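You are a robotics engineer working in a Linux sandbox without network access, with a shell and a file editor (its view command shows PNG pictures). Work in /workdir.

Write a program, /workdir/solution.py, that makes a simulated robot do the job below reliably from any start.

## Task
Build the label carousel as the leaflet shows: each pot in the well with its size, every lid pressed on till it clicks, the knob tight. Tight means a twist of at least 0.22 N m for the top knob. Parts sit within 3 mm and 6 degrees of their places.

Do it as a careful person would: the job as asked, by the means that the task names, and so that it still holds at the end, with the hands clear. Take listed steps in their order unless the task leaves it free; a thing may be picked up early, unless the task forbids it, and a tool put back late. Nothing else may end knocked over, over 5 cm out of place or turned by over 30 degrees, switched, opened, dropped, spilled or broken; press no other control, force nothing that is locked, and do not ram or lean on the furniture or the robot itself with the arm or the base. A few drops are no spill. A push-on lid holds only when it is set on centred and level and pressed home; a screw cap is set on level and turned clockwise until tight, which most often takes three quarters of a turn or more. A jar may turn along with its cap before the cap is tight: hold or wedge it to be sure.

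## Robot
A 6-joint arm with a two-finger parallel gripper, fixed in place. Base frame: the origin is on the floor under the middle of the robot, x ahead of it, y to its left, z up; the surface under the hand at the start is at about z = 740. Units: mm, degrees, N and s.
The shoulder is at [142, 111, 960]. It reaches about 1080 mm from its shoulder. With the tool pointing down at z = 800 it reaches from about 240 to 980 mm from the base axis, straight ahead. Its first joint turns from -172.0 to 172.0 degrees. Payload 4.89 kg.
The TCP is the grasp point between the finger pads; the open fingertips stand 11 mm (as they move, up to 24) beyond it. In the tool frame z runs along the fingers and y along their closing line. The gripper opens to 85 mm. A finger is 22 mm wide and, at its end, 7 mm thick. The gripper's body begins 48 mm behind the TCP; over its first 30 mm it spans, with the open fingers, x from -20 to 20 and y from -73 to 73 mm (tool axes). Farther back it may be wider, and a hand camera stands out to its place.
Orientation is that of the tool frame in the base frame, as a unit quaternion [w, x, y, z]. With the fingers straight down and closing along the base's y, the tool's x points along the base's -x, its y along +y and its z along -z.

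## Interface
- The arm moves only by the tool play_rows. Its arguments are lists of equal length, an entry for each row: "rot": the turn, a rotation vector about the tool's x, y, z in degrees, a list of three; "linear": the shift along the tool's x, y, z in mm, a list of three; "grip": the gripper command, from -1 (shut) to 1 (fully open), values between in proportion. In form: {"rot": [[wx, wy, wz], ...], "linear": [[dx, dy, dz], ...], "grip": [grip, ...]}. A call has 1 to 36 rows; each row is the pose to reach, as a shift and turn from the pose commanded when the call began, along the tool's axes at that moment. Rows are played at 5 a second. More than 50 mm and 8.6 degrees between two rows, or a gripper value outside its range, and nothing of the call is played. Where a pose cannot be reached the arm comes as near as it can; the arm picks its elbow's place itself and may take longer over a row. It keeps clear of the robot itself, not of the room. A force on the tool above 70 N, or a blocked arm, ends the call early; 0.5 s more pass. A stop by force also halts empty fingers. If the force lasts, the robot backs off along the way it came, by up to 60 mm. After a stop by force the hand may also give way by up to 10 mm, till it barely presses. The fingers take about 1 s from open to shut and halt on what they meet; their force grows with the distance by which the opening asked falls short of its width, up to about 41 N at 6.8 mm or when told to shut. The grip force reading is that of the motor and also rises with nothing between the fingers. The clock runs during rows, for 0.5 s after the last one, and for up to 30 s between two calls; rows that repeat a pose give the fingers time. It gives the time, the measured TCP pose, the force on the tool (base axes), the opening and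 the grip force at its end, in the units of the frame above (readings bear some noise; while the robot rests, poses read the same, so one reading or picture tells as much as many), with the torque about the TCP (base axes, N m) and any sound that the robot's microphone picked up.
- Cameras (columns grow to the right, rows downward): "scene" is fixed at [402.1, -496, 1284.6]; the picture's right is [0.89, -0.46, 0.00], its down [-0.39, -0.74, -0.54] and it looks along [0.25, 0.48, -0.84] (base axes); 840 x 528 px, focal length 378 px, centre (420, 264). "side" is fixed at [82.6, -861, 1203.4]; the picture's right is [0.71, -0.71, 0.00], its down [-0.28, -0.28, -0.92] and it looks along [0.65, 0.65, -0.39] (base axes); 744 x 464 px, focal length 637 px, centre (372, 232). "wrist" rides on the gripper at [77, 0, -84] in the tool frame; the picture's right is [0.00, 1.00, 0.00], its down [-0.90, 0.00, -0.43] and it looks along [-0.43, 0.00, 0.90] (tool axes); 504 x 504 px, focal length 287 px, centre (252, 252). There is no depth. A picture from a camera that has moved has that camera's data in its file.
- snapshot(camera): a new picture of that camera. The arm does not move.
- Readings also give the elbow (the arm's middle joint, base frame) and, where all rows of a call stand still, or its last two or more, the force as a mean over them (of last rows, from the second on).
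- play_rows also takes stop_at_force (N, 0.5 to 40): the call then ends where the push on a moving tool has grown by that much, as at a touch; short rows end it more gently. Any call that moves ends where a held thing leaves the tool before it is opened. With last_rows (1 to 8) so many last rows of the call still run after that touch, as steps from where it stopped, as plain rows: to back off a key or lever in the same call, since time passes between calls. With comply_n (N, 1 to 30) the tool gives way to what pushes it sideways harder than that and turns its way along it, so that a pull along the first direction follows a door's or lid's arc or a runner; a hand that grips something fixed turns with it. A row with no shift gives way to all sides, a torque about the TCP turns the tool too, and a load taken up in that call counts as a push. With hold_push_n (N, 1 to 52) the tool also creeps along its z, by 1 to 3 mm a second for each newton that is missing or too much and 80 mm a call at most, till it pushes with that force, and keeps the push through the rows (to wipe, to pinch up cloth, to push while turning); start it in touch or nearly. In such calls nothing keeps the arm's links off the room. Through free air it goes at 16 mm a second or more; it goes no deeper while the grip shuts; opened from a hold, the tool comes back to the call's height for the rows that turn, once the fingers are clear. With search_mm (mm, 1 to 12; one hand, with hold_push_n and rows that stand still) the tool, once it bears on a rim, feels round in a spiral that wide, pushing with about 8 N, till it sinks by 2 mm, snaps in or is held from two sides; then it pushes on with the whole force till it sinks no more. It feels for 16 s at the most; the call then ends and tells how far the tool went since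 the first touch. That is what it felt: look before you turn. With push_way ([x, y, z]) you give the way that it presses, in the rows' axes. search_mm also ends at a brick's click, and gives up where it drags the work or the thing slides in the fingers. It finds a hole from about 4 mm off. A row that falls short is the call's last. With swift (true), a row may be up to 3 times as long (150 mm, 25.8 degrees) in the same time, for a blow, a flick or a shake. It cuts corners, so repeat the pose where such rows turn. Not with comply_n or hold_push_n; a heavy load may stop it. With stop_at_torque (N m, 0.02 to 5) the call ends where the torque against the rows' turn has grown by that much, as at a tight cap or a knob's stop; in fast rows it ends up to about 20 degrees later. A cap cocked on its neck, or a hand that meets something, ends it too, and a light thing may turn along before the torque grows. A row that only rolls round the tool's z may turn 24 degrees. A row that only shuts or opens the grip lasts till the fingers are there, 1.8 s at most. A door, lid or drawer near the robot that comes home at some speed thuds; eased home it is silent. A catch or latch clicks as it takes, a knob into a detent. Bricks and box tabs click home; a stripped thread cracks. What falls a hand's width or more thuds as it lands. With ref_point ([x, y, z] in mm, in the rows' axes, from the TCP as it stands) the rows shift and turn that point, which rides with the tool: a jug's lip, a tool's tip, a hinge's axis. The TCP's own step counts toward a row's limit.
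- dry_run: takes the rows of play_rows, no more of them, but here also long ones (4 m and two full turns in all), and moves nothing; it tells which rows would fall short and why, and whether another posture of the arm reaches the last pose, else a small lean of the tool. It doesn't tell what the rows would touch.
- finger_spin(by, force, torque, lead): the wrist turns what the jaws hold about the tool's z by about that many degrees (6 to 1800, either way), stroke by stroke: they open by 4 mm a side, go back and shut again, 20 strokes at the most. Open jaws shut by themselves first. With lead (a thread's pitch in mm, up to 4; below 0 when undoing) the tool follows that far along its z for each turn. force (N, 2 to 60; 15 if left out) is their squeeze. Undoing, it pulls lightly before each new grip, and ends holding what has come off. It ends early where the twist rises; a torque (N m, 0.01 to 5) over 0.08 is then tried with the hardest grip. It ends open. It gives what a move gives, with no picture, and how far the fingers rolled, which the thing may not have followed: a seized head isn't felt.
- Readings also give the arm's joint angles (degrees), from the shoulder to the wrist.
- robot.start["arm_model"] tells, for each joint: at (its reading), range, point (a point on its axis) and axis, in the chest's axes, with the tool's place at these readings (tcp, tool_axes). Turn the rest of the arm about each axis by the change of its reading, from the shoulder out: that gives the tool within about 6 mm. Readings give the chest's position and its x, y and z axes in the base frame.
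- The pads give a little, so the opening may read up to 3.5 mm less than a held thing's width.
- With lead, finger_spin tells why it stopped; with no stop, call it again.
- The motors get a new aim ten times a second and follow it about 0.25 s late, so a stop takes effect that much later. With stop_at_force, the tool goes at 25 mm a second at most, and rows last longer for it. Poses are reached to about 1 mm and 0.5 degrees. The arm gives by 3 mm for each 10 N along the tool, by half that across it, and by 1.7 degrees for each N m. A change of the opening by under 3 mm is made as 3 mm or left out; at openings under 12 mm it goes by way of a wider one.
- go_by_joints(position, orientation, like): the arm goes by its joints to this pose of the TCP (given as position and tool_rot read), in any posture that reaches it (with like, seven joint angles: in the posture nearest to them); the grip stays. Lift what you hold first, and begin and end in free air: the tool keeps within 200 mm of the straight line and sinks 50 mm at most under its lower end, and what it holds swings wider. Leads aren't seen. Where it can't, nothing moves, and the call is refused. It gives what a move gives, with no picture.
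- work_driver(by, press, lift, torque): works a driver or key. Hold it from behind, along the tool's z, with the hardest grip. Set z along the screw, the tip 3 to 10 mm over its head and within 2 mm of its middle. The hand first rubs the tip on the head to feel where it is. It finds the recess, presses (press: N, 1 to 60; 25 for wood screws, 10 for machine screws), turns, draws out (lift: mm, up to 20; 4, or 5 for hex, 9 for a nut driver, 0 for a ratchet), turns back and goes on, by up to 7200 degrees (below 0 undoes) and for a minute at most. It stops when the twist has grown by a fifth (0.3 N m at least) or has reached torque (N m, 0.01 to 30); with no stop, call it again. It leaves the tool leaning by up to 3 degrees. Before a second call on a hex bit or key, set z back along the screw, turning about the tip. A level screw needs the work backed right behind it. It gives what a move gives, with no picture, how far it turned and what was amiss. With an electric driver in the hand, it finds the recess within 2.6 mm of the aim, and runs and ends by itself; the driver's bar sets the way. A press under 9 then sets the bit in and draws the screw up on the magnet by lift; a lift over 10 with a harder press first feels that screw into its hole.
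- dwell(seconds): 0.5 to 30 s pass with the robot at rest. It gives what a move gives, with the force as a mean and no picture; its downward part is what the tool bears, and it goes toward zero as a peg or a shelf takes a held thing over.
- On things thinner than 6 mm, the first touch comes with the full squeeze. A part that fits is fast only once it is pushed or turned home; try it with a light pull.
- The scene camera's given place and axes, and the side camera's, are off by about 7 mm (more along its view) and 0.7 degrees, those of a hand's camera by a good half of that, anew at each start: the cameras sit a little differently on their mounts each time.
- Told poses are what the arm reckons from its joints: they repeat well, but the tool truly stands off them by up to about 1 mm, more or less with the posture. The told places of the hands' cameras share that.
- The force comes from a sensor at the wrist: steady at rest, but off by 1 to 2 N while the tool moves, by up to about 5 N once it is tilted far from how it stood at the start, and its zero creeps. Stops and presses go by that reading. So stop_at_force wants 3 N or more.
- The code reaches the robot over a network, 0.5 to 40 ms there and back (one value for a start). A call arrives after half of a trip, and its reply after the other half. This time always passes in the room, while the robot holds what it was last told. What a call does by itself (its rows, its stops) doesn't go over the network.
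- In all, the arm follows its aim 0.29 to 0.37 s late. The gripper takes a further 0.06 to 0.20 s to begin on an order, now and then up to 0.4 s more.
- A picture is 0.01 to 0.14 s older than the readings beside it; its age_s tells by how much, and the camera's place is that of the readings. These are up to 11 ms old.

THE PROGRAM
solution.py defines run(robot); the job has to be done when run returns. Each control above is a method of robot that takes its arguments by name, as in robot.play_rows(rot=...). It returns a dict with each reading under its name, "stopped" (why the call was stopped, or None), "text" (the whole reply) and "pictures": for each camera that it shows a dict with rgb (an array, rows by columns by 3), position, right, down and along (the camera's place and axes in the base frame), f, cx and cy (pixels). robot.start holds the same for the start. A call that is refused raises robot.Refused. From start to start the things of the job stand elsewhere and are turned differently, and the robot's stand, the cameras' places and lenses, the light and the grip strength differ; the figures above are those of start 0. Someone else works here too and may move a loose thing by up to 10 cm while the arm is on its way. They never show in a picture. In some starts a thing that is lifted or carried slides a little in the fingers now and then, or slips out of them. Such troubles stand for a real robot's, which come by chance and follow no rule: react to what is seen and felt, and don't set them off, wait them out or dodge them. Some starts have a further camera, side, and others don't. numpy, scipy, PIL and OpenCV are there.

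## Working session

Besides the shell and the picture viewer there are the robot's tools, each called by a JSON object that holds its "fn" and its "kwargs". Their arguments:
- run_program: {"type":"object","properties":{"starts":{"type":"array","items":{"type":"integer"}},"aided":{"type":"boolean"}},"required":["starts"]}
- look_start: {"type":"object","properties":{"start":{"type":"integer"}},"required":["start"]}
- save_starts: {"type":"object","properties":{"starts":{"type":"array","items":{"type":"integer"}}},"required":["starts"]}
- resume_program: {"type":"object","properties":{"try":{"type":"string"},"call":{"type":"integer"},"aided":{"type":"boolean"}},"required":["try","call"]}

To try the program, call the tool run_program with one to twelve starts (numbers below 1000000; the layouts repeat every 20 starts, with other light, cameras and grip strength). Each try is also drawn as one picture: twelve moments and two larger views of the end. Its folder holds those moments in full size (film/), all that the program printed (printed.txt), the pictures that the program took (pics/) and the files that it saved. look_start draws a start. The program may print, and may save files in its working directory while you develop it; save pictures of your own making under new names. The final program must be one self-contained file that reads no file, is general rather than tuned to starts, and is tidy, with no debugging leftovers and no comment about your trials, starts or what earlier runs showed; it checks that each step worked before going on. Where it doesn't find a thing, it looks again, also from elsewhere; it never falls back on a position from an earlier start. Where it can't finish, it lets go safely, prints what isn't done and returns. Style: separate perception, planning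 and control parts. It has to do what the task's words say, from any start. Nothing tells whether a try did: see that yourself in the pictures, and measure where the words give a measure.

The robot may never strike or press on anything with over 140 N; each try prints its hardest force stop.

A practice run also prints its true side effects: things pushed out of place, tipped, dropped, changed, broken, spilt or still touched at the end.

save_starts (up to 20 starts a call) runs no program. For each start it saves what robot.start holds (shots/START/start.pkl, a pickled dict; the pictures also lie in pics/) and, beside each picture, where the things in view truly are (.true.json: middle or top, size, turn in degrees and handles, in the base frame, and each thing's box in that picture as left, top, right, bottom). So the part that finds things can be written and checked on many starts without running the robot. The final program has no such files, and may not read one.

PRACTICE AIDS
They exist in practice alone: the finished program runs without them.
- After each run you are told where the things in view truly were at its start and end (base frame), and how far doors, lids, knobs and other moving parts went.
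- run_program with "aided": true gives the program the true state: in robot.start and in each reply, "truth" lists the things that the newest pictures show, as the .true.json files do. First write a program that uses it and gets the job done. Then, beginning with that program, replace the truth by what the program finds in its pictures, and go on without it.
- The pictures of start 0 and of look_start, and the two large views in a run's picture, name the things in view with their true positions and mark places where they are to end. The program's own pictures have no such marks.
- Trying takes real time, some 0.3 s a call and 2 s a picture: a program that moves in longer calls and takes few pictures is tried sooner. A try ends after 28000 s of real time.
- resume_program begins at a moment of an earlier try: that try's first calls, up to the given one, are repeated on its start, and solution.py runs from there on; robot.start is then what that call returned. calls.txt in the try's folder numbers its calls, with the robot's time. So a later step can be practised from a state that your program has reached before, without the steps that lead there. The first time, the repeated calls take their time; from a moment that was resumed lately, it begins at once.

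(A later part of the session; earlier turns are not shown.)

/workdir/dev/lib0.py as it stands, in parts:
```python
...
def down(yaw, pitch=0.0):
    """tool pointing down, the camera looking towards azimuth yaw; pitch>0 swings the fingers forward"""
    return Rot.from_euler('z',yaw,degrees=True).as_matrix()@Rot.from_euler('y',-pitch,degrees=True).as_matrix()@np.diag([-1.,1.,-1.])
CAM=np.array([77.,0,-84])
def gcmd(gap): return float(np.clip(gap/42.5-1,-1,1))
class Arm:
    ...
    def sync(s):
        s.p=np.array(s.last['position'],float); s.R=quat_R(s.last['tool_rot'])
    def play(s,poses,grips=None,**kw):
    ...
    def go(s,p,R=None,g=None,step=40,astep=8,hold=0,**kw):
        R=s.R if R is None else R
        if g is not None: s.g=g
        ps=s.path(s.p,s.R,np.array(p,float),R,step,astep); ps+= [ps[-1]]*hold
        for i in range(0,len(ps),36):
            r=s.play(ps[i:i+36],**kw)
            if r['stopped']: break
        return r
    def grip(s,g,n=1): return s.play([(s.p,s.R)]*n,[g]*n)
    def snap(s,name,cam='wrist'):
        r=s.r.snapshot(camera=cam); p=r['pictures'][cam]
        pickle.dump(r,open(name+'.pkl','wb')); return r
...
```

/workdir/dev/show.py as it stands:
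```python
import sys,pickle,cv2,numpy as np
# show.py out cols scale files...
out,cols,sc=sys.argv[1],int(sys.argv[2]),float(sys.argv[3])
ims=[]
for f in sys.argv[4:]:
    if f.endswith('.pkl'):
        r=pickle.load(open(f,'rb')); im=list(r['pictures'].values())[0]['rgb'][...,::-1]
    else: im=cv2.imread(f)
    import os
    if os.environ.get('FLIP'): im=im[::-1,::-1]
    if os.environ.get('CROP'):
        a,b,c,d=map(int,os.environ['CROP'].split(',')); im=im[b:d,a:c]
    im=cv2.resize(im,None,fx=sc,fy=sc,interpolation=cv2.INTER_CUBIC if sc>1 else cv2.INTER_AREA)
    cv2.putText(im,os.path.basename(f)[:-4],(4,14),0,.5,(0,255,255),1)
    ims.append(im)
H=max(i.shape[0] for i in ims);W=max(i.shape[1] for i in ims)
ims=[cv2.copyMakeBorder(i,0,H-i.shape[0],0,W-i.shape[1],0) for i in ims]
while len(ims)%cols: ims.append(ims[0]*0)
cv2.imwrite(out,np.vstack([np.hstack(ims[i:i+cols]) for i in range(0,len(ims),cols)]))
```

View /workdir/tmp/a.png

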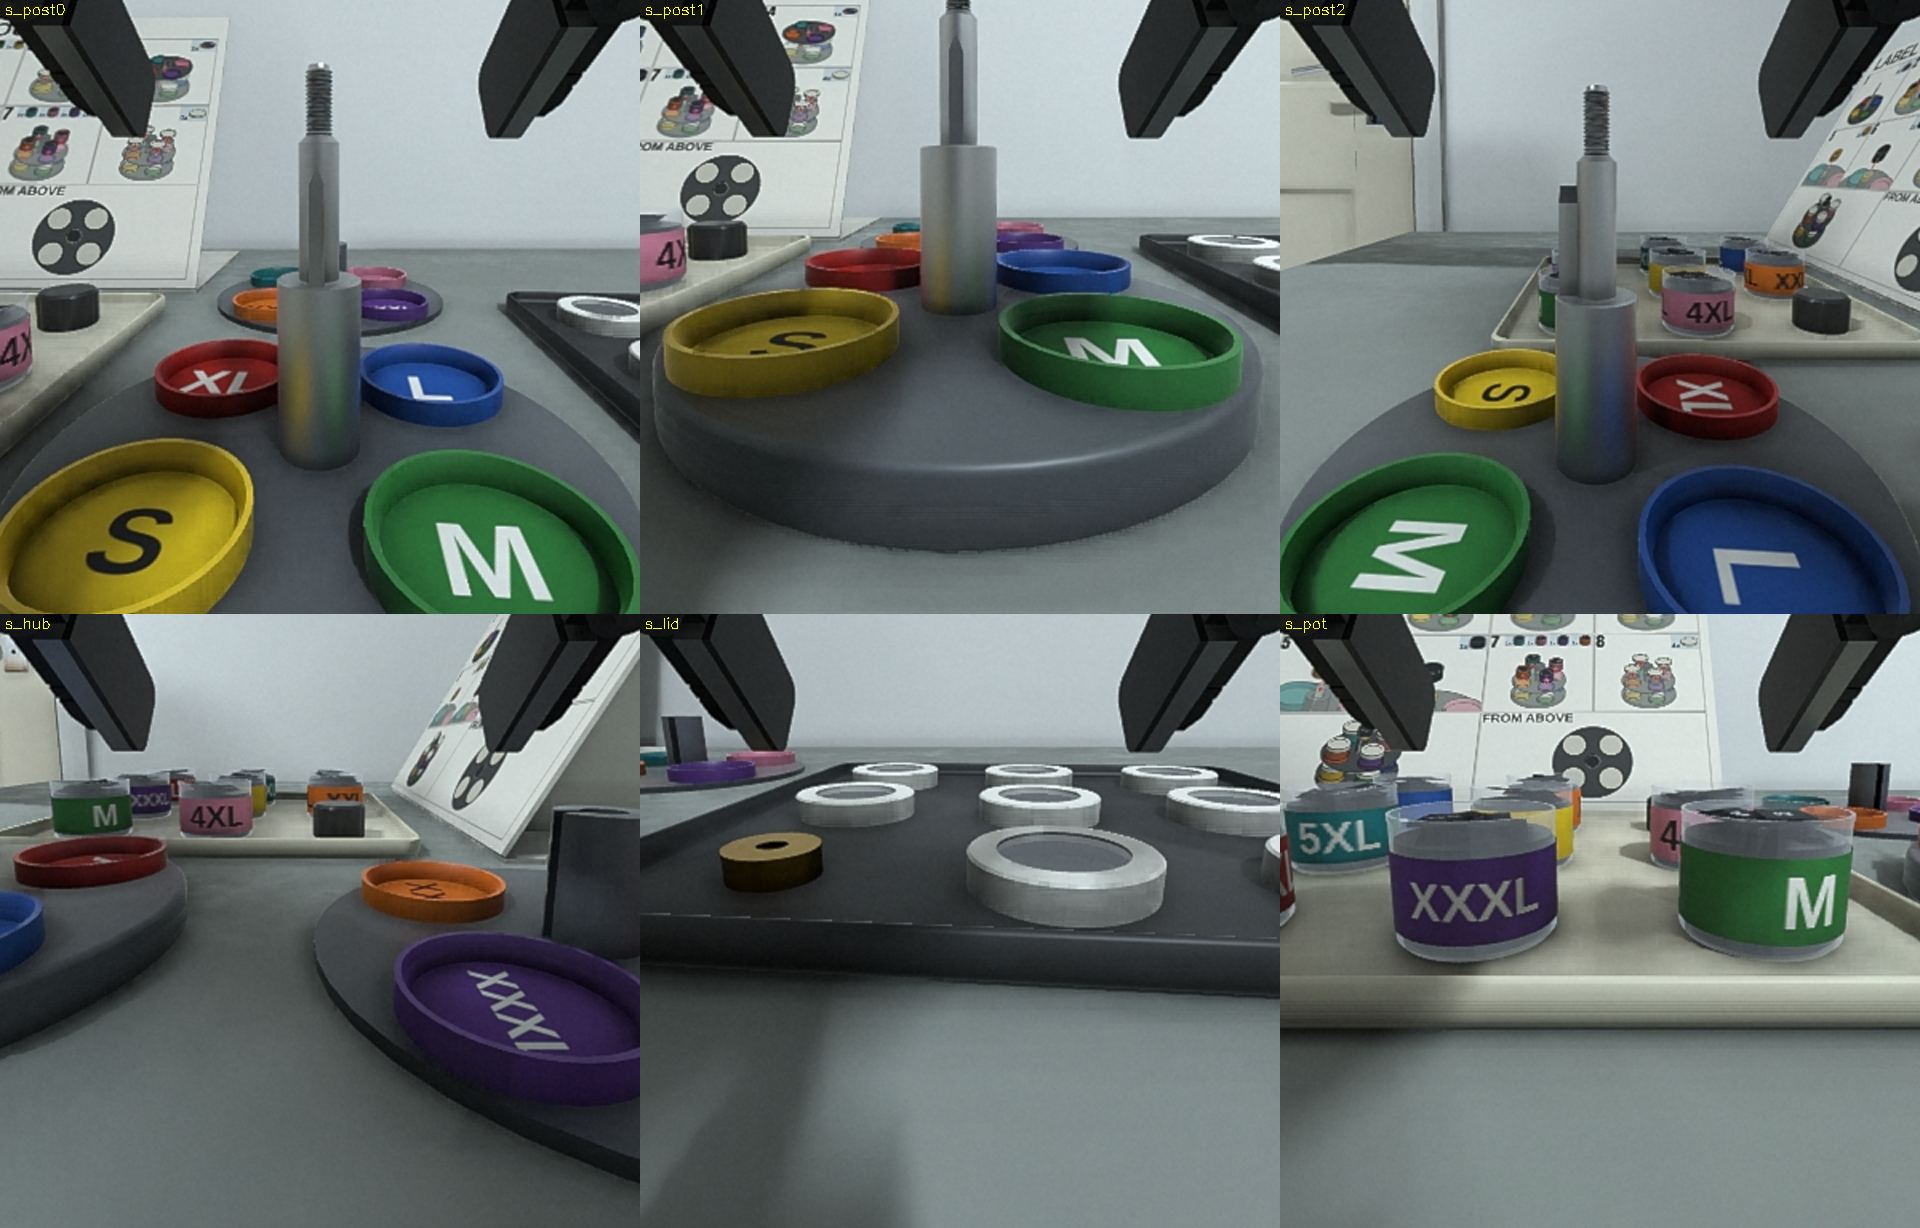

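View /workdir/tmp/b.png

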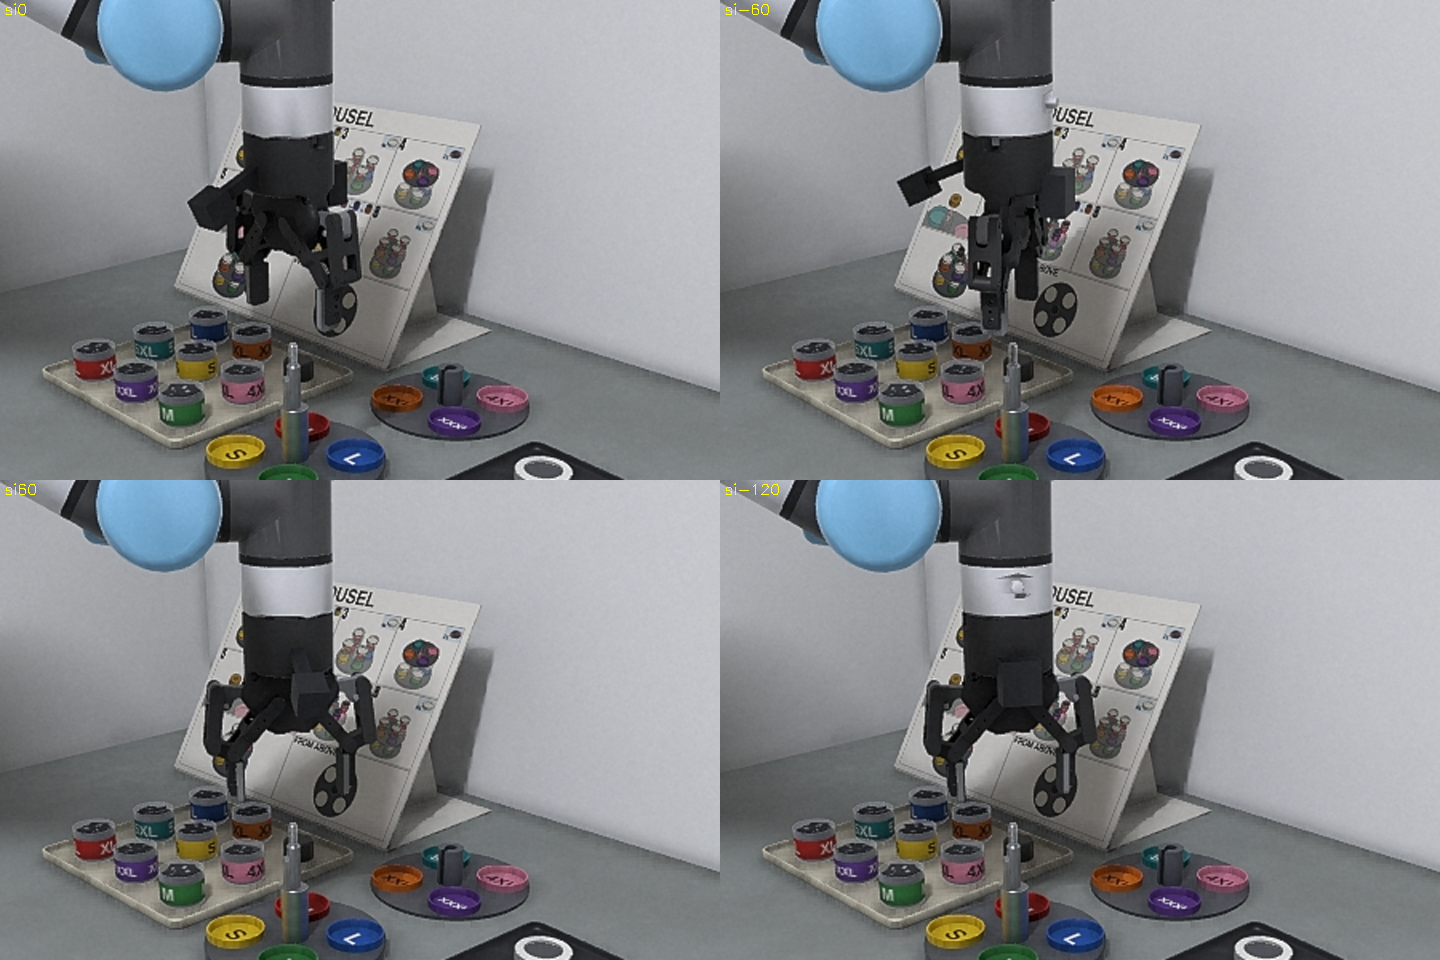

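```bash
cd /workdir; D=runs/004_start0; python3 dev/show.py tmp/a.png 3 1.2 $D/f0.pkl $D/f60.pkl $D/ft0.pkl $D/t0.pkl $D/t1.pkl $D/k0.pkl; CROP=180,170,330,330 python3 dev/show.py tmp/b.png 2 5 $D/t0.pkl $D/t1.pkl
```

```text
(no output)
```

View /workdir/tmp/a.png

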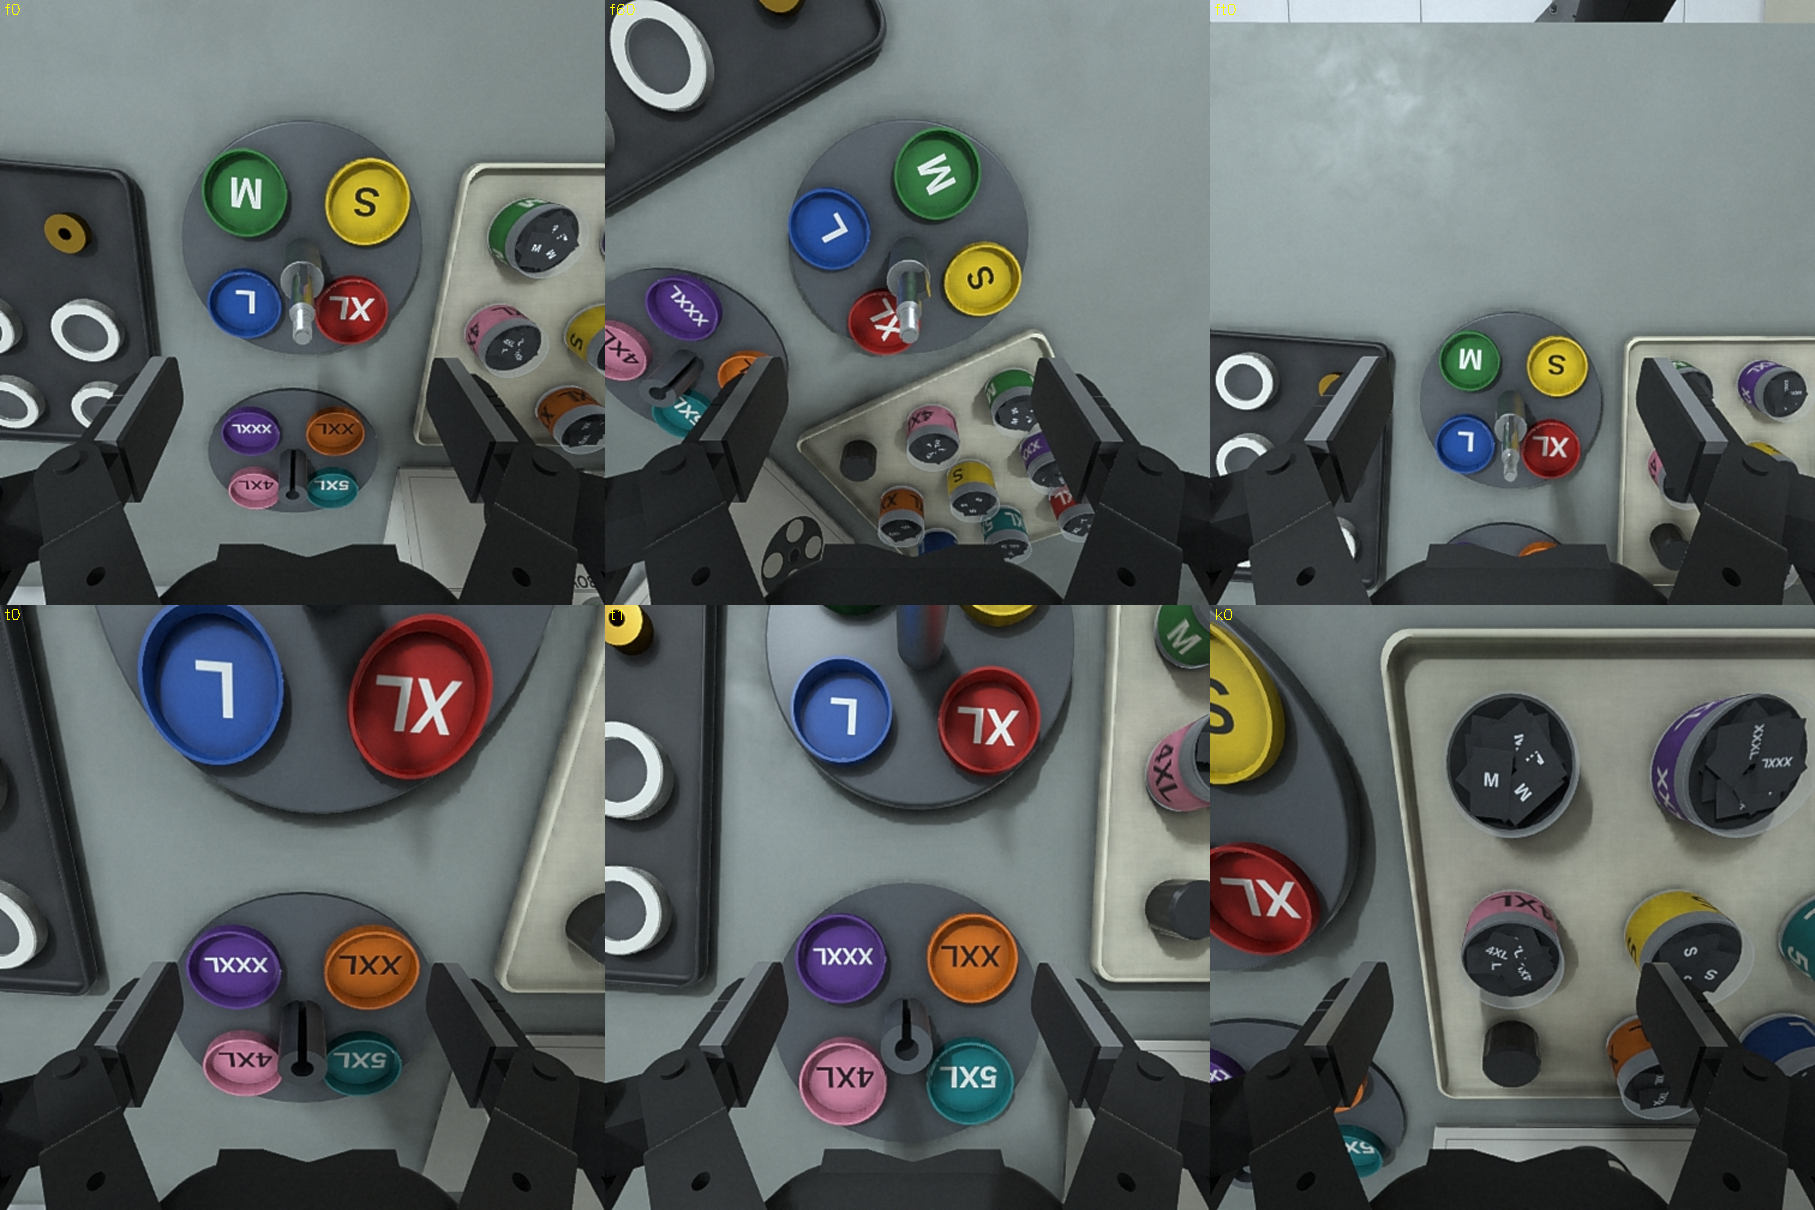

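```bash
cd /workdir; cat > dev/meas.py <<'E'
import numpy as np, cv2, pickle, glob
from scipy.spatial.transform import Rotation as Rot
from scipy.optimize import least_squares
from scipy.ndimage import map_coordinates
class V:
    def __init__(s,f):
        r=pickle.load(open(f,'rb')); p=r['pictures']['wrist']; s.r=r; s.name=f.split('/')[-1][:-4]
        s.rgb=p['rgb']; s.o=np.array(p['position']); s.R=Rot.from_matrix(np.array([p['right'],p['down'],p['along']]).T).as_matrix(); s.f=p['f']; s.c=np.array([p['cx'],p['cy']])
        x=s.rgb.astype(np.float32); s.chroma=(x.max(2)-x.min(2)); s.gray=x.mean(2)
    def pose(s,k): return s.o+s.R@k[:3], s.R@Rot.from_rotvec(k[3:6],degrees=True).as_matrix()
    def proj(s,P,k):
        o,R=s.pose(k); q=(P-o)@R; return q[...,:2]/q[...,2:]*s.f+s.c-0.5
    def ray(s,u,v,k):
        o,R=s.pose(k); return o,R@np.array([(u+.5-s.c[0])/s.f,(v+.5-s.c[1])/s.f,1])
def edges(img,uv,n,w,sign=-1,thr=4):
    t=np.arange(-w,w+.01,.5); pts=uv[:,None]+n[:,None]*t[None,:,None]
    pr=map_coordinates(img,[pts[...,1],pts[...,0]],order=1,mode='nearest')
    g=sign*(pr[:,2:]-pr[:,:-2]); i=g.argmax(1); ok=(i>0)&(i<g.shape[1]-1)&(g.max(1)>thr); i=np.clip(i,1,g.shape[1]-2); a=np.arange(len(i))
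    l,c,r=g[a,i-1],g[a,i],g[a,i+1]; d=t[i+1]+.25*(l-r)/(l-2*c+r-1e-9)
    ok&=(uv>4).all(1)&(uv<500).all(1)
    return uv+n*d[:,None],ok
E
cat > dev/m1.py <<'E'
from meas import *
D='../runs/004_start0/'
vs=[V(D+n+'.pkl') for n in 'f0 f60 f-60 f120 f-120 fh120 ft120 fh0 ft0 ft1 ft2 t0 t1 s_post0 s_post2'.split()]+[V('../runs/003_start0/'+n+'.pkl') for n in ('foot','tier')]
th=np.radians(np.arange(0,360,6.)); N=np.c_[np.cos(th),np.sin(th),0*th]; T=np.c_[-np.sin(th),np.cos(th),0*th]
def model(x,v):
    k=x[:6]; cx,cy,yaw,Rw,ro,zt,zb=x[6:13]; out=[];tt=[]
    for j in range(4):
        a=np.radians(yaw+45+90*j); c=np.array([cx+Rw*np.cos(a),cy+Rw*np.sin(a),0]); P=c+ro*N
        vis=((v.o-P)*N).sum(1)>0; P[:,2]=np.where(vis,zb,zt); out.append(P)
    return np.vstack(out)
x=np.r_[np.zeros(6),641,-222,-4,54,26,764,757]
for w in (12,8,5,3,2,2):
    obs=[]
    for v in vs:
        P=model(x,v); uv=v.proj(P,x[:6]); t=v.proj(P+np.tile(T,(4,1))*.1,x[:6])-uv; n=np.c_[-t[:,1],t[:,0]]; n/=np.linalg.norm(n,axis=1)[:,None]
        n*=np.sign((n*(v.proj(P+np.tile(N,(4,1))*.1,x[:6])-uv)).sum(1))[:,None]
        e,ok=edges(v.chroma,uv,n,w,thr=10); obs.append((e,n,ok))
    def res(x,split=False):
        r=[((v.proj(model(x,v),x[:6])-e)*n).sum(1)[ok] for v,(e,n,ok) in zip(vs,obs)]
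        return r if split else np.concatenate(r)
    s=least_squares(res,x,loss='cauchy',f_scale=max(.4,w/6)); x=s.x
    print(w,np.round(x,2),np.median(np.abs(s.fun)),len(s.fun))
for v,r in zip(vs,res(x,True)): print(v.name,len(r),np.round(np.median(np.abs(r)),2))
print(np.sqrt(np.diag(np.linalg.inv(s.jac.T@s.jac))).round(3))
np.save('k0.npy',x)
E
cd dev; python3 m1.py
```

```text
12 [-1.3400e+00  2.5400e+00  5.0000e-01  1.7000e-01  1.6000e-01 -2.2000e-01
  6.4023e+02 -2.2316e+02 -3.8200e+00  5.5990e+01  2.7190e+01  7.6147e+02
  7.6150e+02] 0.23618731815459082 3453
8 [-1.3400e+00  2.4700e+00  5.0000e-01  1.5000e-01  1.6000e-01 -2.2000e-01
  6.4024e+02 -2.2315e+02 -3.8400e+00  5.6000e+01  2.7290e+01  7.6152e+02
  7.6163e+02] 0.1961373379748036 3467
5 [-1.3400e+00  2.4800e+00  5.7000e-01  1.6000e-01  1.6000e-01 -2.3000e-01
  6.4026e+02 -2.2316e+02 -3.8400e+00  5.5990e+01  2.7290e+01  7.6152e+02
  7.6167e+02] 0.19103212945128187 3444
3 [-1.3300e+00  2.5000e+00  6.4000e-01  1.8000e-01  1.5000e-01 -2.2000e-01
  6.4027e+02 -2.2316e+02 -3.8400e+00  5.5970e+01  2.7280e+01  7.6152e+02
  7.6174e+02] 0.17649077974074387 3389
2 [-1.3500e+00  2.4800e+00  6.9000e-01  1.8000e-01  1.5000e-01 -2.2000e-01
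  6.4028e+02 -2.2317e+02 -3.8400e+00  5.5970e+01  2.7270e+01  7.6152e+02
  7.6173e+02] 0.16536863386613068 3291
2 [-1.3500e+00  2.4800e+00  7.0000e-01  1.8000e-01  1.5000e-01 -2.2000e-01
  6.4027e+02 -2.2317e+02 -3.8400e+00  5.5970e+01  2.7270e+01  7.6152e+02
  7.6173e+02] 0.16381104397678056 3289
f0 229 0.18
f60 213 0.16
f-60 228 0.16
f120 228 0.12
f-120 197 0.13
fh120 231 0.15
ft120 240 0.12
fh0 206 0.18
ft0 223 0.21
ft1 189 0.15
ft2 232 0.13
t0 109 0.31
t1 128 0.18
s_post0 166 0.29
s_post2 158 0.27
foot 236 0.18
tier 76 0.14
[0.133 0.179 0.116 0.033 0.027 0.03  0.035 0.035 0.035 0.035 0.03  0.085
 0.147]
```

```bash
cd /workdir/dev; cat > m2.py <<'E'
from meas import *
D='../runs/004_start0/'
k=np.load('k0.npy')[:6]
def rect(v,c,z0,z1,hw,S=8):
    o,_=v.pose(k); d=np.array([c[0]-o[0],c[1]-o[1],0]); d/=np.linalg.norm(d); e=np.array([d[1],-d[0],0])
    a,z=np.meshgrid(np.arange(-hw,hw,1/S),np.arange(z1,z0,-1/S)); P=np.array([c[0],c[1],0])+a[...,None]*e; P[...,2]=z
    uv=v.proj(P,k).astype(np.float32); im=cv2.remap(v.rgb,uv[...,0],uv[...,1],cv2.INTER_CUBIC)
    for zz in range(int(z0)+1,int(z1)):
        if zz%2==0:
            y=int((z1-zz)*S); cv2.line(im,(0,y),(30 if zz%10==0 else 10,y),(255,255,0),1)
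            if zz%10==0: cv2.putText(im,str(zz),(32,y+4),0,.45,(255,255,0),1); im[y,::6]=(255,0,0)
    for aa in range(-hw+1,hw):
        if aa%5==0: im[::6,int((aa+hw)*S)]=(255,0,0)
    return im
if __name__=='__main__':
    c=(640.27,-223.17)
    ims=[rect(V(D+n+'.pkl'),c,745,875,25) for n in ('s_post0','s_post1','s_post2')]+[rect(V(D+'s_hub.pkl'),(854.3,-231),735,865,25)]
    cv2.imwrite('../tmp/a.png',np.hstack(ims)[...,::-1])
    ims=[rect(V(D+'s_lid.pkl'),(619.3,-470),730,790,32),rect(V(D+'s_lid.pkl'),(626.3,-388),730,790,20),rect(V(D+'s_pot.pkl'),(624.3,14),730,790,30),rect(V(D+'s_hub.pkl'),(784.3,-68),730,790,22)]
    cv2.imwrite('../tmp/b.png',np.hstack(ims)[...,::-1])
E
python3 m2.py
```

```text
(no output)
```

View /workdir/tmp/a.png

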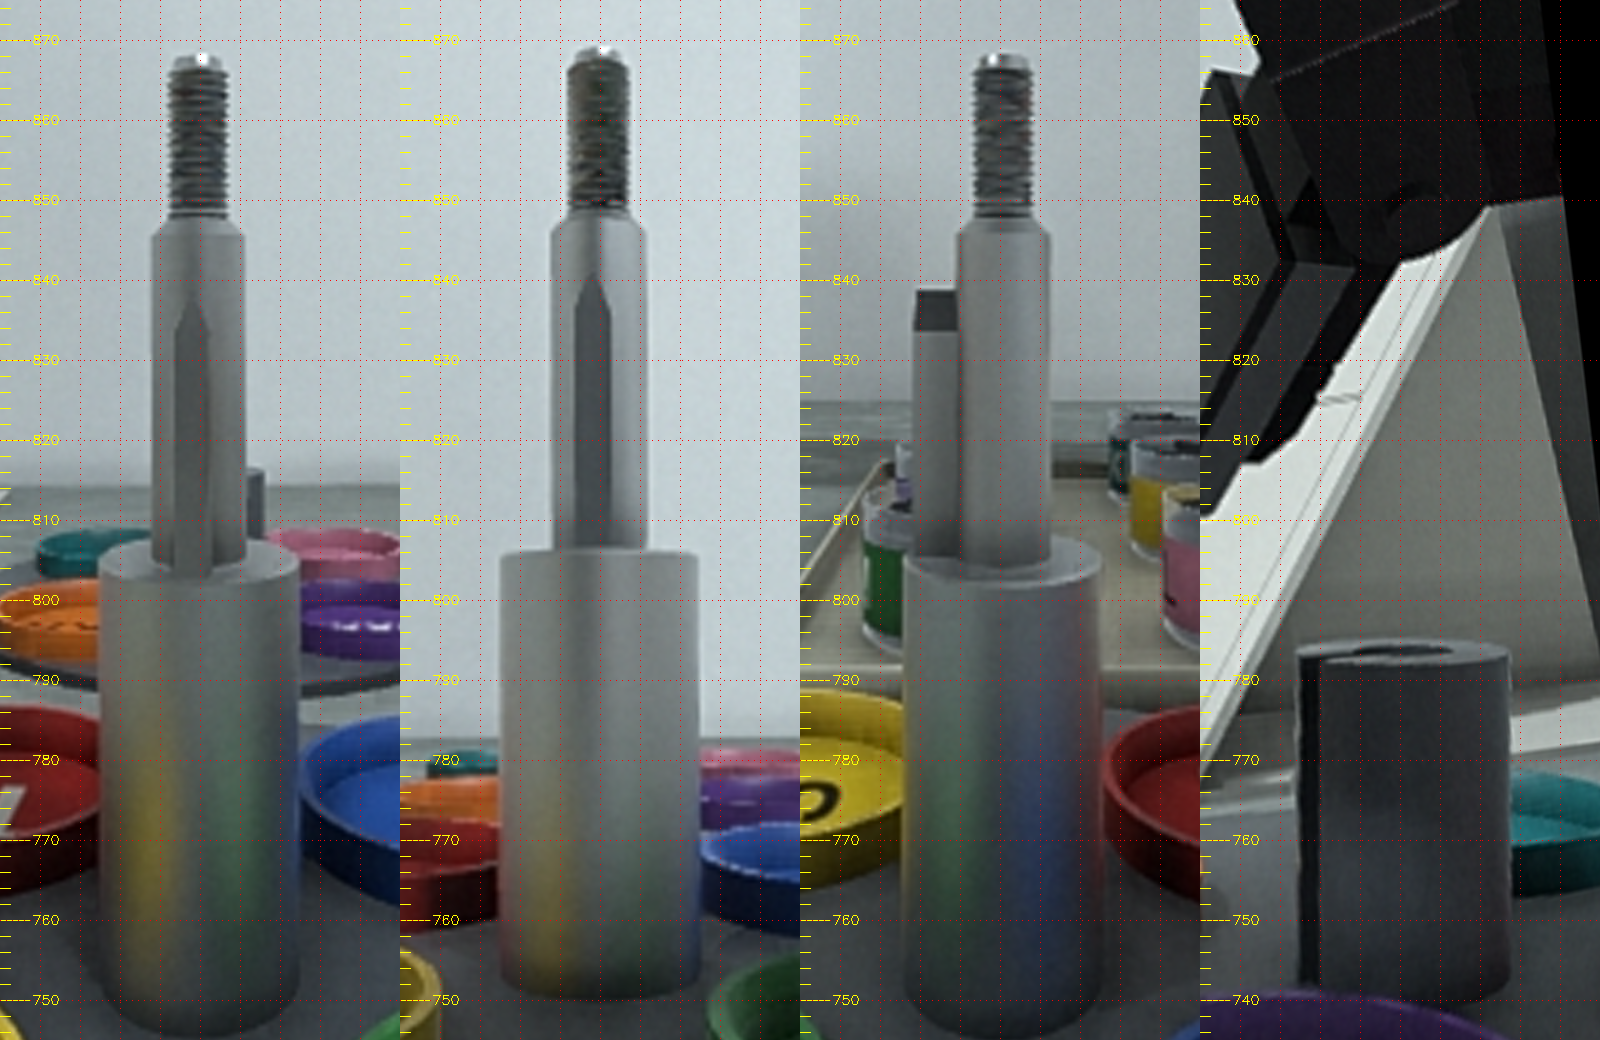

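View /workdir/tmp/b.png

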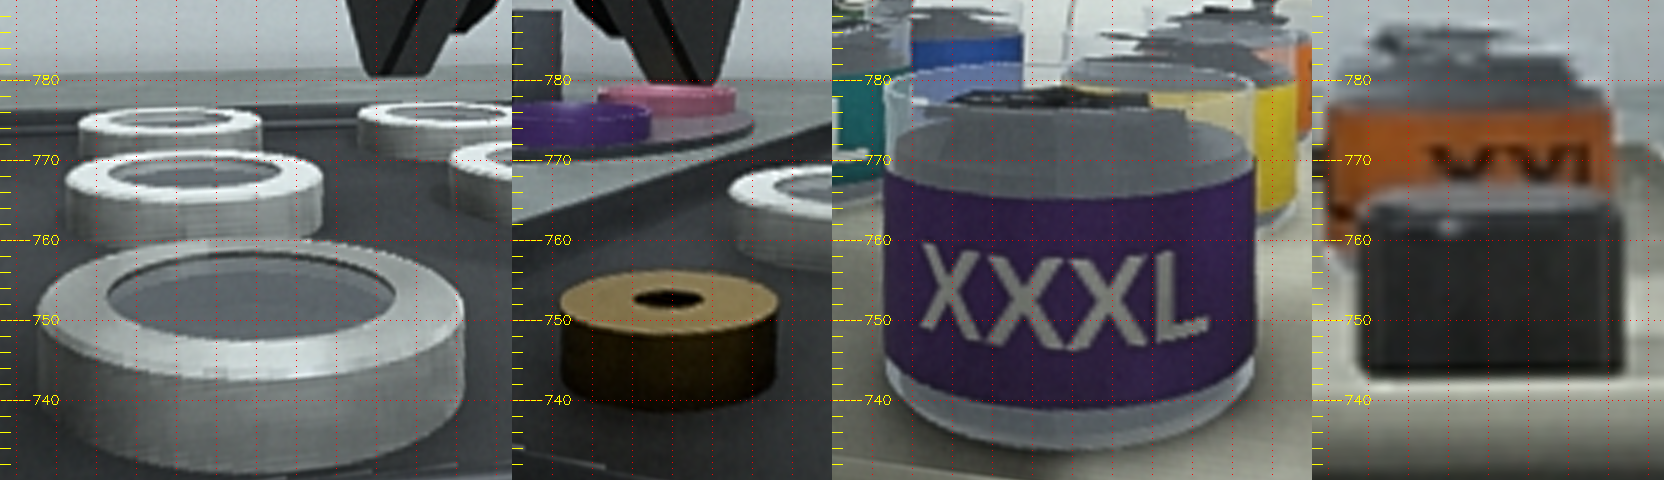

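```bash
cd /workdir; cat >> dev/lib0.py <<'E'
def brief(a,t=''):
    r=a.last; extra=[l for l in r['text'].split('\n') if not l.startswith(('clock','position','tool_rot','wrist_force','mean force','ft_torque','finger_gap','gripper_force','joint','elbow','chest'))]
    print(f"{t}: t{r['clock']} p{r['position']} cmd{np.round(a.p,1).tolist()} F{r.get('mean force',r['wrist_force'])} T{r['ft_torque']} gap{r['finger_gap']} gf{r['gripper_force']} stop={r['stopped']} {extra}", [k for k in r if k not in ('stopped','text','clock','position','tool_rot','wrist_force','ft_torque','finger_gap','gripper_force','joint angles','elbow',"joints allow a turn about the tool's z of",'chest position','chest axes','truth','pictures','mean force')])
def tip(gap): return 11+(np.sqrt(57.15**2-(gap/2-5)**2)-43.1)*13/14
E
cat > dev/e3.py <<'E'
def run(robot):
    a=Arm(robot)
    a.go([480,-222,800],down(0))
    for gap in (85,55,30,0):
        a.go([480,-222,775],g=gcmd(gap),hold=6); brief(a,f'gap{gap}')
        a.go([480,-222,745],step=1,stop_at_force=4); brief(a,'touch')
        a.last=robot.dwell(seconds=0.5); brief(a,'dwell')
    a.go([480,-222,850],g=gcmd(62))
    F=np.array([640.27,-223.17]); yaw=-3.84
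    well=lambda k:F+56*np.array([np.cos(np.radians(yaw+45+90*k)),np.sin(np.radians(yaw+45+90*k))])
    P=[624.3,-68]
    a.go([*P,860],hold=2); a.snap('p_over')
    z=744+18+tip(46)
    a.go([*P,z],step=15,hold=2); brief(a,'down'); a.snap('p_open')
    a.grip(gcmd(42)); brief(a,'grip'); a.snap('p_grip')
    a.go([*P,z+60],step=20,hold=3); brief(a,'lift'); a.snap('p_lift')
    W=well(2)
    a.go([*W,z+60],down(yaw),hold=2); a.go([*W,z+25],hold=3); brief(a,'over'); a.snap('p_w')
    a.go([*W,z+4],step=2,stop_at_force=4); brief(a,'set'); a.snap('p_set')
    a.grip(gcmd(60)); brief(a,'open')
    a.go([*W,z+70],hold=2); a.snap('p_done')
    L=[619.3,-470]
    a.go([*L,860],down(0),g=gcmd(66),hold=2); a.snap('l_over')
    z=744+1.5+tip(53)
    a.go([*L,z+10],step=20); a.go([*L,z],step=5,hold=2); brief(a,'down'); a.snap('l_open')
    a.grip(gcmd(48)); brief(a,'grip'); a.snap('l_grip')
    a.go([*L,z+80],step=20,hold=3); brief(a,'lift'); a.snap('l_lift')
    a.go([*W,z+80],down(yaw),hold=2); a.go([*W,z+50],hold=3); brief(a,'over'); a.snap('l_w')
    a.go([*W,z+30],step=1,stop_at_force=4); brief(a,'set'); a.snap('l_set')
    for i in range(8):
        a.go(a.p-[0,0,1.5],hold=2); brief(a,'push')
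    a.snap('l_pushed')
    a.go(a.p+[0,0,8],hold=2); brief(a,'relax')
    a.grip(gcmd(64)); brief(a,'open')
    a.go([*W,z+80],hold=2); a.snap('l_done')
    a.go([520,W[1],900]); R=down(0,55); a.go(np.array([480,W[1],805])-R@CAM,R,hold=2); a.snap('l_side')
E
cat dev/lib0.py dev/e3.py > solution.py
```

```text
(no output)
```

{"fn": "run_program", "kwargs": {"starts": [0], "aided": true}}

```text
start 0: the program ran to its end; ended at 85 s after 60 calls; force stops 0; side effects: none; picture: runs/005_start0/film.png
truly, at the start (base frame, mm): carousel foot middle [641.0, -222.0, 804.0], turned -94.0 degrees; upper tier middle [855.0, -230.0, 762.0], turned -90.0 degrees; label pot middle [705.0, 15.0, 762.0], turned -109.0 degrees; label pot middle [625.0, -67.0, 762.0], turned -75.0 degrees; label pot middle [785.0, 97.0, 762.0], turned -90.0 degrees; label pot middle [625.0, 97.0, 762.0], turned -108.0 degrees; label pot middle [785.0, 15.0, 762.0], turned -94.0 degrees; label pot middle [625.0, 15.0, 762.0], turned -75.0 degrees; label pot middle [705.0, -67.0, 762.0], turned -106.0 degrees; label pot middle [705.0, 97.0, 762.0], turned -67.0 degrees; collar middle [627.0, -387.0, 748.0], turned -95.0 degrees; pot lid middle [620.0, -469.0, 749.0], turned 175.0 degrees; pot lid middle [614.0, -550.0, 749.0], turned 175.0 degrees; pot lid middle [706.0, -393.0, 749.0], turned 175.0 degrees; pot lid middle [700.0, -475.0, 749.0], turned 175.0 degrees; pot lid middle [693.0, -557.0, 749.0], turned 175.0 degrees
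truly, at the end (base frame, mm): carousel foot middle [641.0, -222.0, 804.0], turned -94.0 degrees; upper tier middle [855.0, -230.0, 762.0], turned -90.0 degrees; label pot middle [705.0, 15.0, 762.0], turned -109.0 degrees; label pot middle [599.0, -259.0, 772.0], turned -80.0 degrees; label pot middle [785.0, 97.0, 762.0], turned -90.0 degrees; label pot middle [625.0, 97.0, 762.0], turned -108.0 degrees; label pot middle [785.0, 15.0, 762.0], turned -94.0 degrees; label pot middle [625.0, 15.0, 762.0], turned -75.0 degrees; label pot middle [705.0, -67.0, 762.0], turned -106.0 degrees; label pot middle [705.0, 97.0, 762.0], turned -67.0 degrees; collar middle [627.0, -387.0, 748.0], turned -95.0 degrees; pot lid middle [599.0, -260.0, 789.0], turned 166.0 degrees; pot lid middle [614.0, -550.0, 749.0], turned 175.0 degrees; pot lid middle [706.0, -393.0, 749.0], turned 175.0 degrees; pot lid middle [700.0, -475.0, 749.0], turned 175.0 degrees; pot lid middle [693.0, -557.0, 749.0], turned 175.0 degrees
 tool got"] ['stopped in row 11']
open: t48.5 p[598.0, -260.1, 793.9] cmd[598.0, -260.1, 793.9] F[-0.61, 0.04, 0.0] T[0.01, -0.08, 0.02] gap60.5 gf0.1 stop=None [] []
down: t55.6 p[618.6, -469.6, 766.5] cmd[619.3, -470.0, 765.6] F[0.07, 0.24, -0.44] T[-0.02, -0.02, 0.03] gap66.5 gf0.1 stop=None [] []
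grip: t57.6 p[618.6, -469.7, 766.7] cmd[619.3, -470.0, 765.6] F[0.11, 0.19, -0.35] T[-0.02, 0.03, 0.01] gap52.5 gf19.8 stop=None [] []
lift: t59.7 p[618.4, -469.3, 846.1] cmd[619.3, -470.0, 845.6] F[0.31, 0.41, -0.68] T[-0.03, 0.05, -0.02] gap52.5 gf19.3 stop=None [] []
over: t63.5 p[597.4, -259.6, 815.6] cmd[598.1, -260.0, 815.6] F[0.57, 0.36, -0.04] T[-0.08, 0.11, 0.01] gap52.5 gf20.0 stop=None [] []
set: t66.4 p[597.8, -260.1, 806.5] cmd[597.8, -260.1, 806.5] F[-0.2, 0.1, 0.1] T[-0.02, -0.04, 0.01] gap52.5 gf19.8 stop=stopped in row 12: the force on the tool changed by as much as was asked; the commanded pose now lies on the row's line, as far along as the tool got ["stopped in row 12: the force on the tool changed by as much as was asked; the commanded pose now lies on the row's line, as far along as the tool got"] ['stopped in row 12']
push: t67.7 p[597.8, -260.2, 806.5] cmd[597.8, -260.1, 805.0] F[-0.41, 0.45, 2.43] T[-0.02, 0.0, 0.0] gap52.5 gf20.0 stop=None [] []
push: t69.0 p[597.8, -260.3, 806.4] cmd[597.8, -260.1, 803.5] F[-1.26, 0.94, 6.98] T[0.03, -0.06, 0.0] gap52.5 gf19.6 stop=None [] []
push: t70.3 p[597.9, -260.4, 806.4] cmd[597.8, -260.1, 802.0] F[-1.85, 1.41, 9.41] T[0.0, -0.03, 0.01] gap52.5 gf20.0 stop=None [] []
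push: t71.6 p[598.4, -260.3, 805.2] cmd[597.8, -260.1, 800.5] F[-1.93, 1.6, 11.67] T[0.03, -0.02, 0.01] gap52.5 gf20.0 stop=None [] []
push: t72.9 p[598.1, -260.4, 804.5] cmd[597.8, -260.1, 799.0] F[0.1, 0.36, 11.74] T[-0.02, -0.01, 0.02] gap52.5 gf20.0 stop=None [] []
push: t74.2 p[597.6, -260.4, 802.1] cmd[597.8, -260.1, 797.5] F[0.73, 0.45, 11.64] T[-0.08, 0.02, 0.03] gap52.5 gf18.9 stop=None [] []
push: t75.5 p[598.1, -260.5, 799.7] cmd[597.8, -260.1, 796.0] F[-0.68, 0.73, 10.37] T[0.02, -0.02, 0.03] gap52.1 gf17.8 stop=None [] []
push: t76.8 p[597.7, -260.5, 798.3] cmd[597.8, -260.1, 794.5] F[0.5, 0.09, 9.66] T[-0.02, 0.01, 0.02] gap52.1 gf17.0 stop=None [] []
relax: t78.2 p[597.4, -259.8, 802.5] cmd[597.8, -260.1, 802.5] F[0.08, 0.4, -0.18] T[-0.01, -0.02, -0.01] gap52.1 gf17.0 stop=None [] []
open: t79.5 p[597.4, -259.8, 802.5] cmd[597.8, -260.1, 802.5] F[0.15, 0.35, -0.38] T[-0.12, 0.05, 0.0] gap64.0 gf0.1 stop=None [] []
```

```bash
cd /workdir; D=runs/005_start0; head -19 $D/printed.txt | cut -c1-170;  CROP=102,150,402,450 python3 dev/show.py tmp/a.png 5 1.25 $D/p_{over,open,lift,w,done}.pkl $D/l_{over,open,lift,w,set,pushed,done,side}.pkl
```

```text
gap85: t4.0 p[479.7, -222.1, 774.9] cmd[480.0, -222.0, 775.0] F[0.23, 0.16, -0.06] T[-0.09, -0.05, 0.01] gap85.0 gf0.2 stop=None [] []
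touch: t10.1 p[480.4, -222.6, 751.2] cmd[480.4, -222.6, 751.2] F[0.1, 0.3, 0.4] T[-0.03, 0.0, 0.01] gap85.0 gf0.3 stop=stopped in row 27: the force on the tool changed by
dwell: t11.1 p[480.4, -222.6, 751.2] cmd[480.4, -222.6, 751.2] F[0.2, 0.3, 0.22] T[-0.02, 0.0, 0.01] gap85.0 gf0.2 stop=None [] []
gap55: t13.2 p[479.7, -220.9, 774.8] cmd[480.0, -222.0, 775.0] F[-0.37, 0.73, -0.2] T[-0.05, -0.04, -0.01] gap55.3 gf0.1 stop=None [] []
touch: t17.1 p[480.1, -221.3, 760.0] cmd[480.1, -221.3, 760.0] F[0.2, 0.3, 0.3] T[-0.03, 0.0, 0.01] gap55.3 gf0.1 stop=stopped in row 17: the force on the tool changed by
dwell: t18.1 p[480.1, -221.3, 760.0] cmd[480.1, -221.3, 760.0] F[0.01, 0.39, 0.35] T[-0.02, -0.02, 0.01] gap55.3 gf0.1 stop=None [] []
gap30: t20.2 p[479.6, -221.9, 774.7] cmd[480.0, -222.0, 775.0] F[0.03, 0.54, -0.63] T[-0.03, 0.03, -0.01] gap30.4 gf0.1 stop=None [] []
touch: t23.4 p[479.8, -221.8, 763.6] cmd[479.8, -221.8, 763.6] F[-0.3, 0.0, 0.6] T[0.0, -0.05, 0.01] gap30.4 gf0.0 stop=stopped in row 14: the force on the tool changed b
dwell: t24.4 p[479.8, -221.8, 763.6] cmd[479.8, -221.8, 763.6] F[-0.02, -0.11, 0.4] T[0.05, 0.0, 0.01] gap30.4 gf0.1 stop=None [] []
gap0: t26.6 p[480.0, -222.2, 775.3] cmd[480.0, -222.0, 775.0] F[0.06, 0.57, -0.22] T[-0.1, 0.0, -0.01] gap0.0 gf29.9 stop=None [] []
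touch: t29.9 p[480.3, -222.4, 763.9] cmd[480.3, -222.4, 763.9] F[0.1, 0.1, 0.1] T[-0.01, 0.0, 0.01] gap0.0 gf30.7 stop=stopped in row 14: the force on the tool changed by
dwell: t30.9 p[480.3, -222.4, 763.9] cmd[480.3, -222.4, 763.9] F[-0.11, 0.15, 0.21] T[-0.05, -0.06, 0.0] gap0.0 gf30.0 stop=None [] []
down: t36.8 p[624.2, -67.8, 783.7] cmd[624.3, -68.0, 783.3] F[0.28, 0.4, 0.11] T[-0.08, 0.02, 0.01] gap61.6 gf0.0 stop=None [] []
grip: t39.0 p[624.2, -67.8, 783.9] cmd[624.3, -68.0, 783.3] F[0.08, 0.42, 0.37] T[-0.1, 0.03, 0.02] gap45.5 gf18.4 stop=None [] []
lift: t40.9 p[623.5, -67.8, 843.5] cmd[624.3, -68.0, 843.3] F[-0.16, 0.45, -0.64] T[-0.03, 0.02, -0.02] gap45.5 gf18.7 stop=None [] []
over: t44.6 p[597.8, -259.9, 808.9] cmd[598.1, -260.0, 808.3] F[-0.02, 0.57, -0.12] T[-0.09, -0.03, 0.01] gap45.5 gf18.9 stop=None [] []
set: t47.2 p[598.0, -260.1, 793.9] cmd[598.0, -260.1, 793.9] F[-0.4, 0.3, 0.3] T[-0.07, -0.1, 0.02] gap45.5 gf18.8 stop=stopped in row 11: the force on the tool changed b
open: t48.5 p[598.0, -260.1, 793.9] cmd[598.0, -260.1, 793.9] F[-0.61, 0.04, 0.0] T[0.01, -0.08, 0.02] gap60.5 gf0.1 stop=None [] []
down: t55.6 p[618.6, -469.6, 766.5] cmd[619.3, -470.0, 765.6] F[0.07, 0.24, -0.44] T[-0.02, -0.02, 0.03] gap66.5 gf0.1 stop=None [] []
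```

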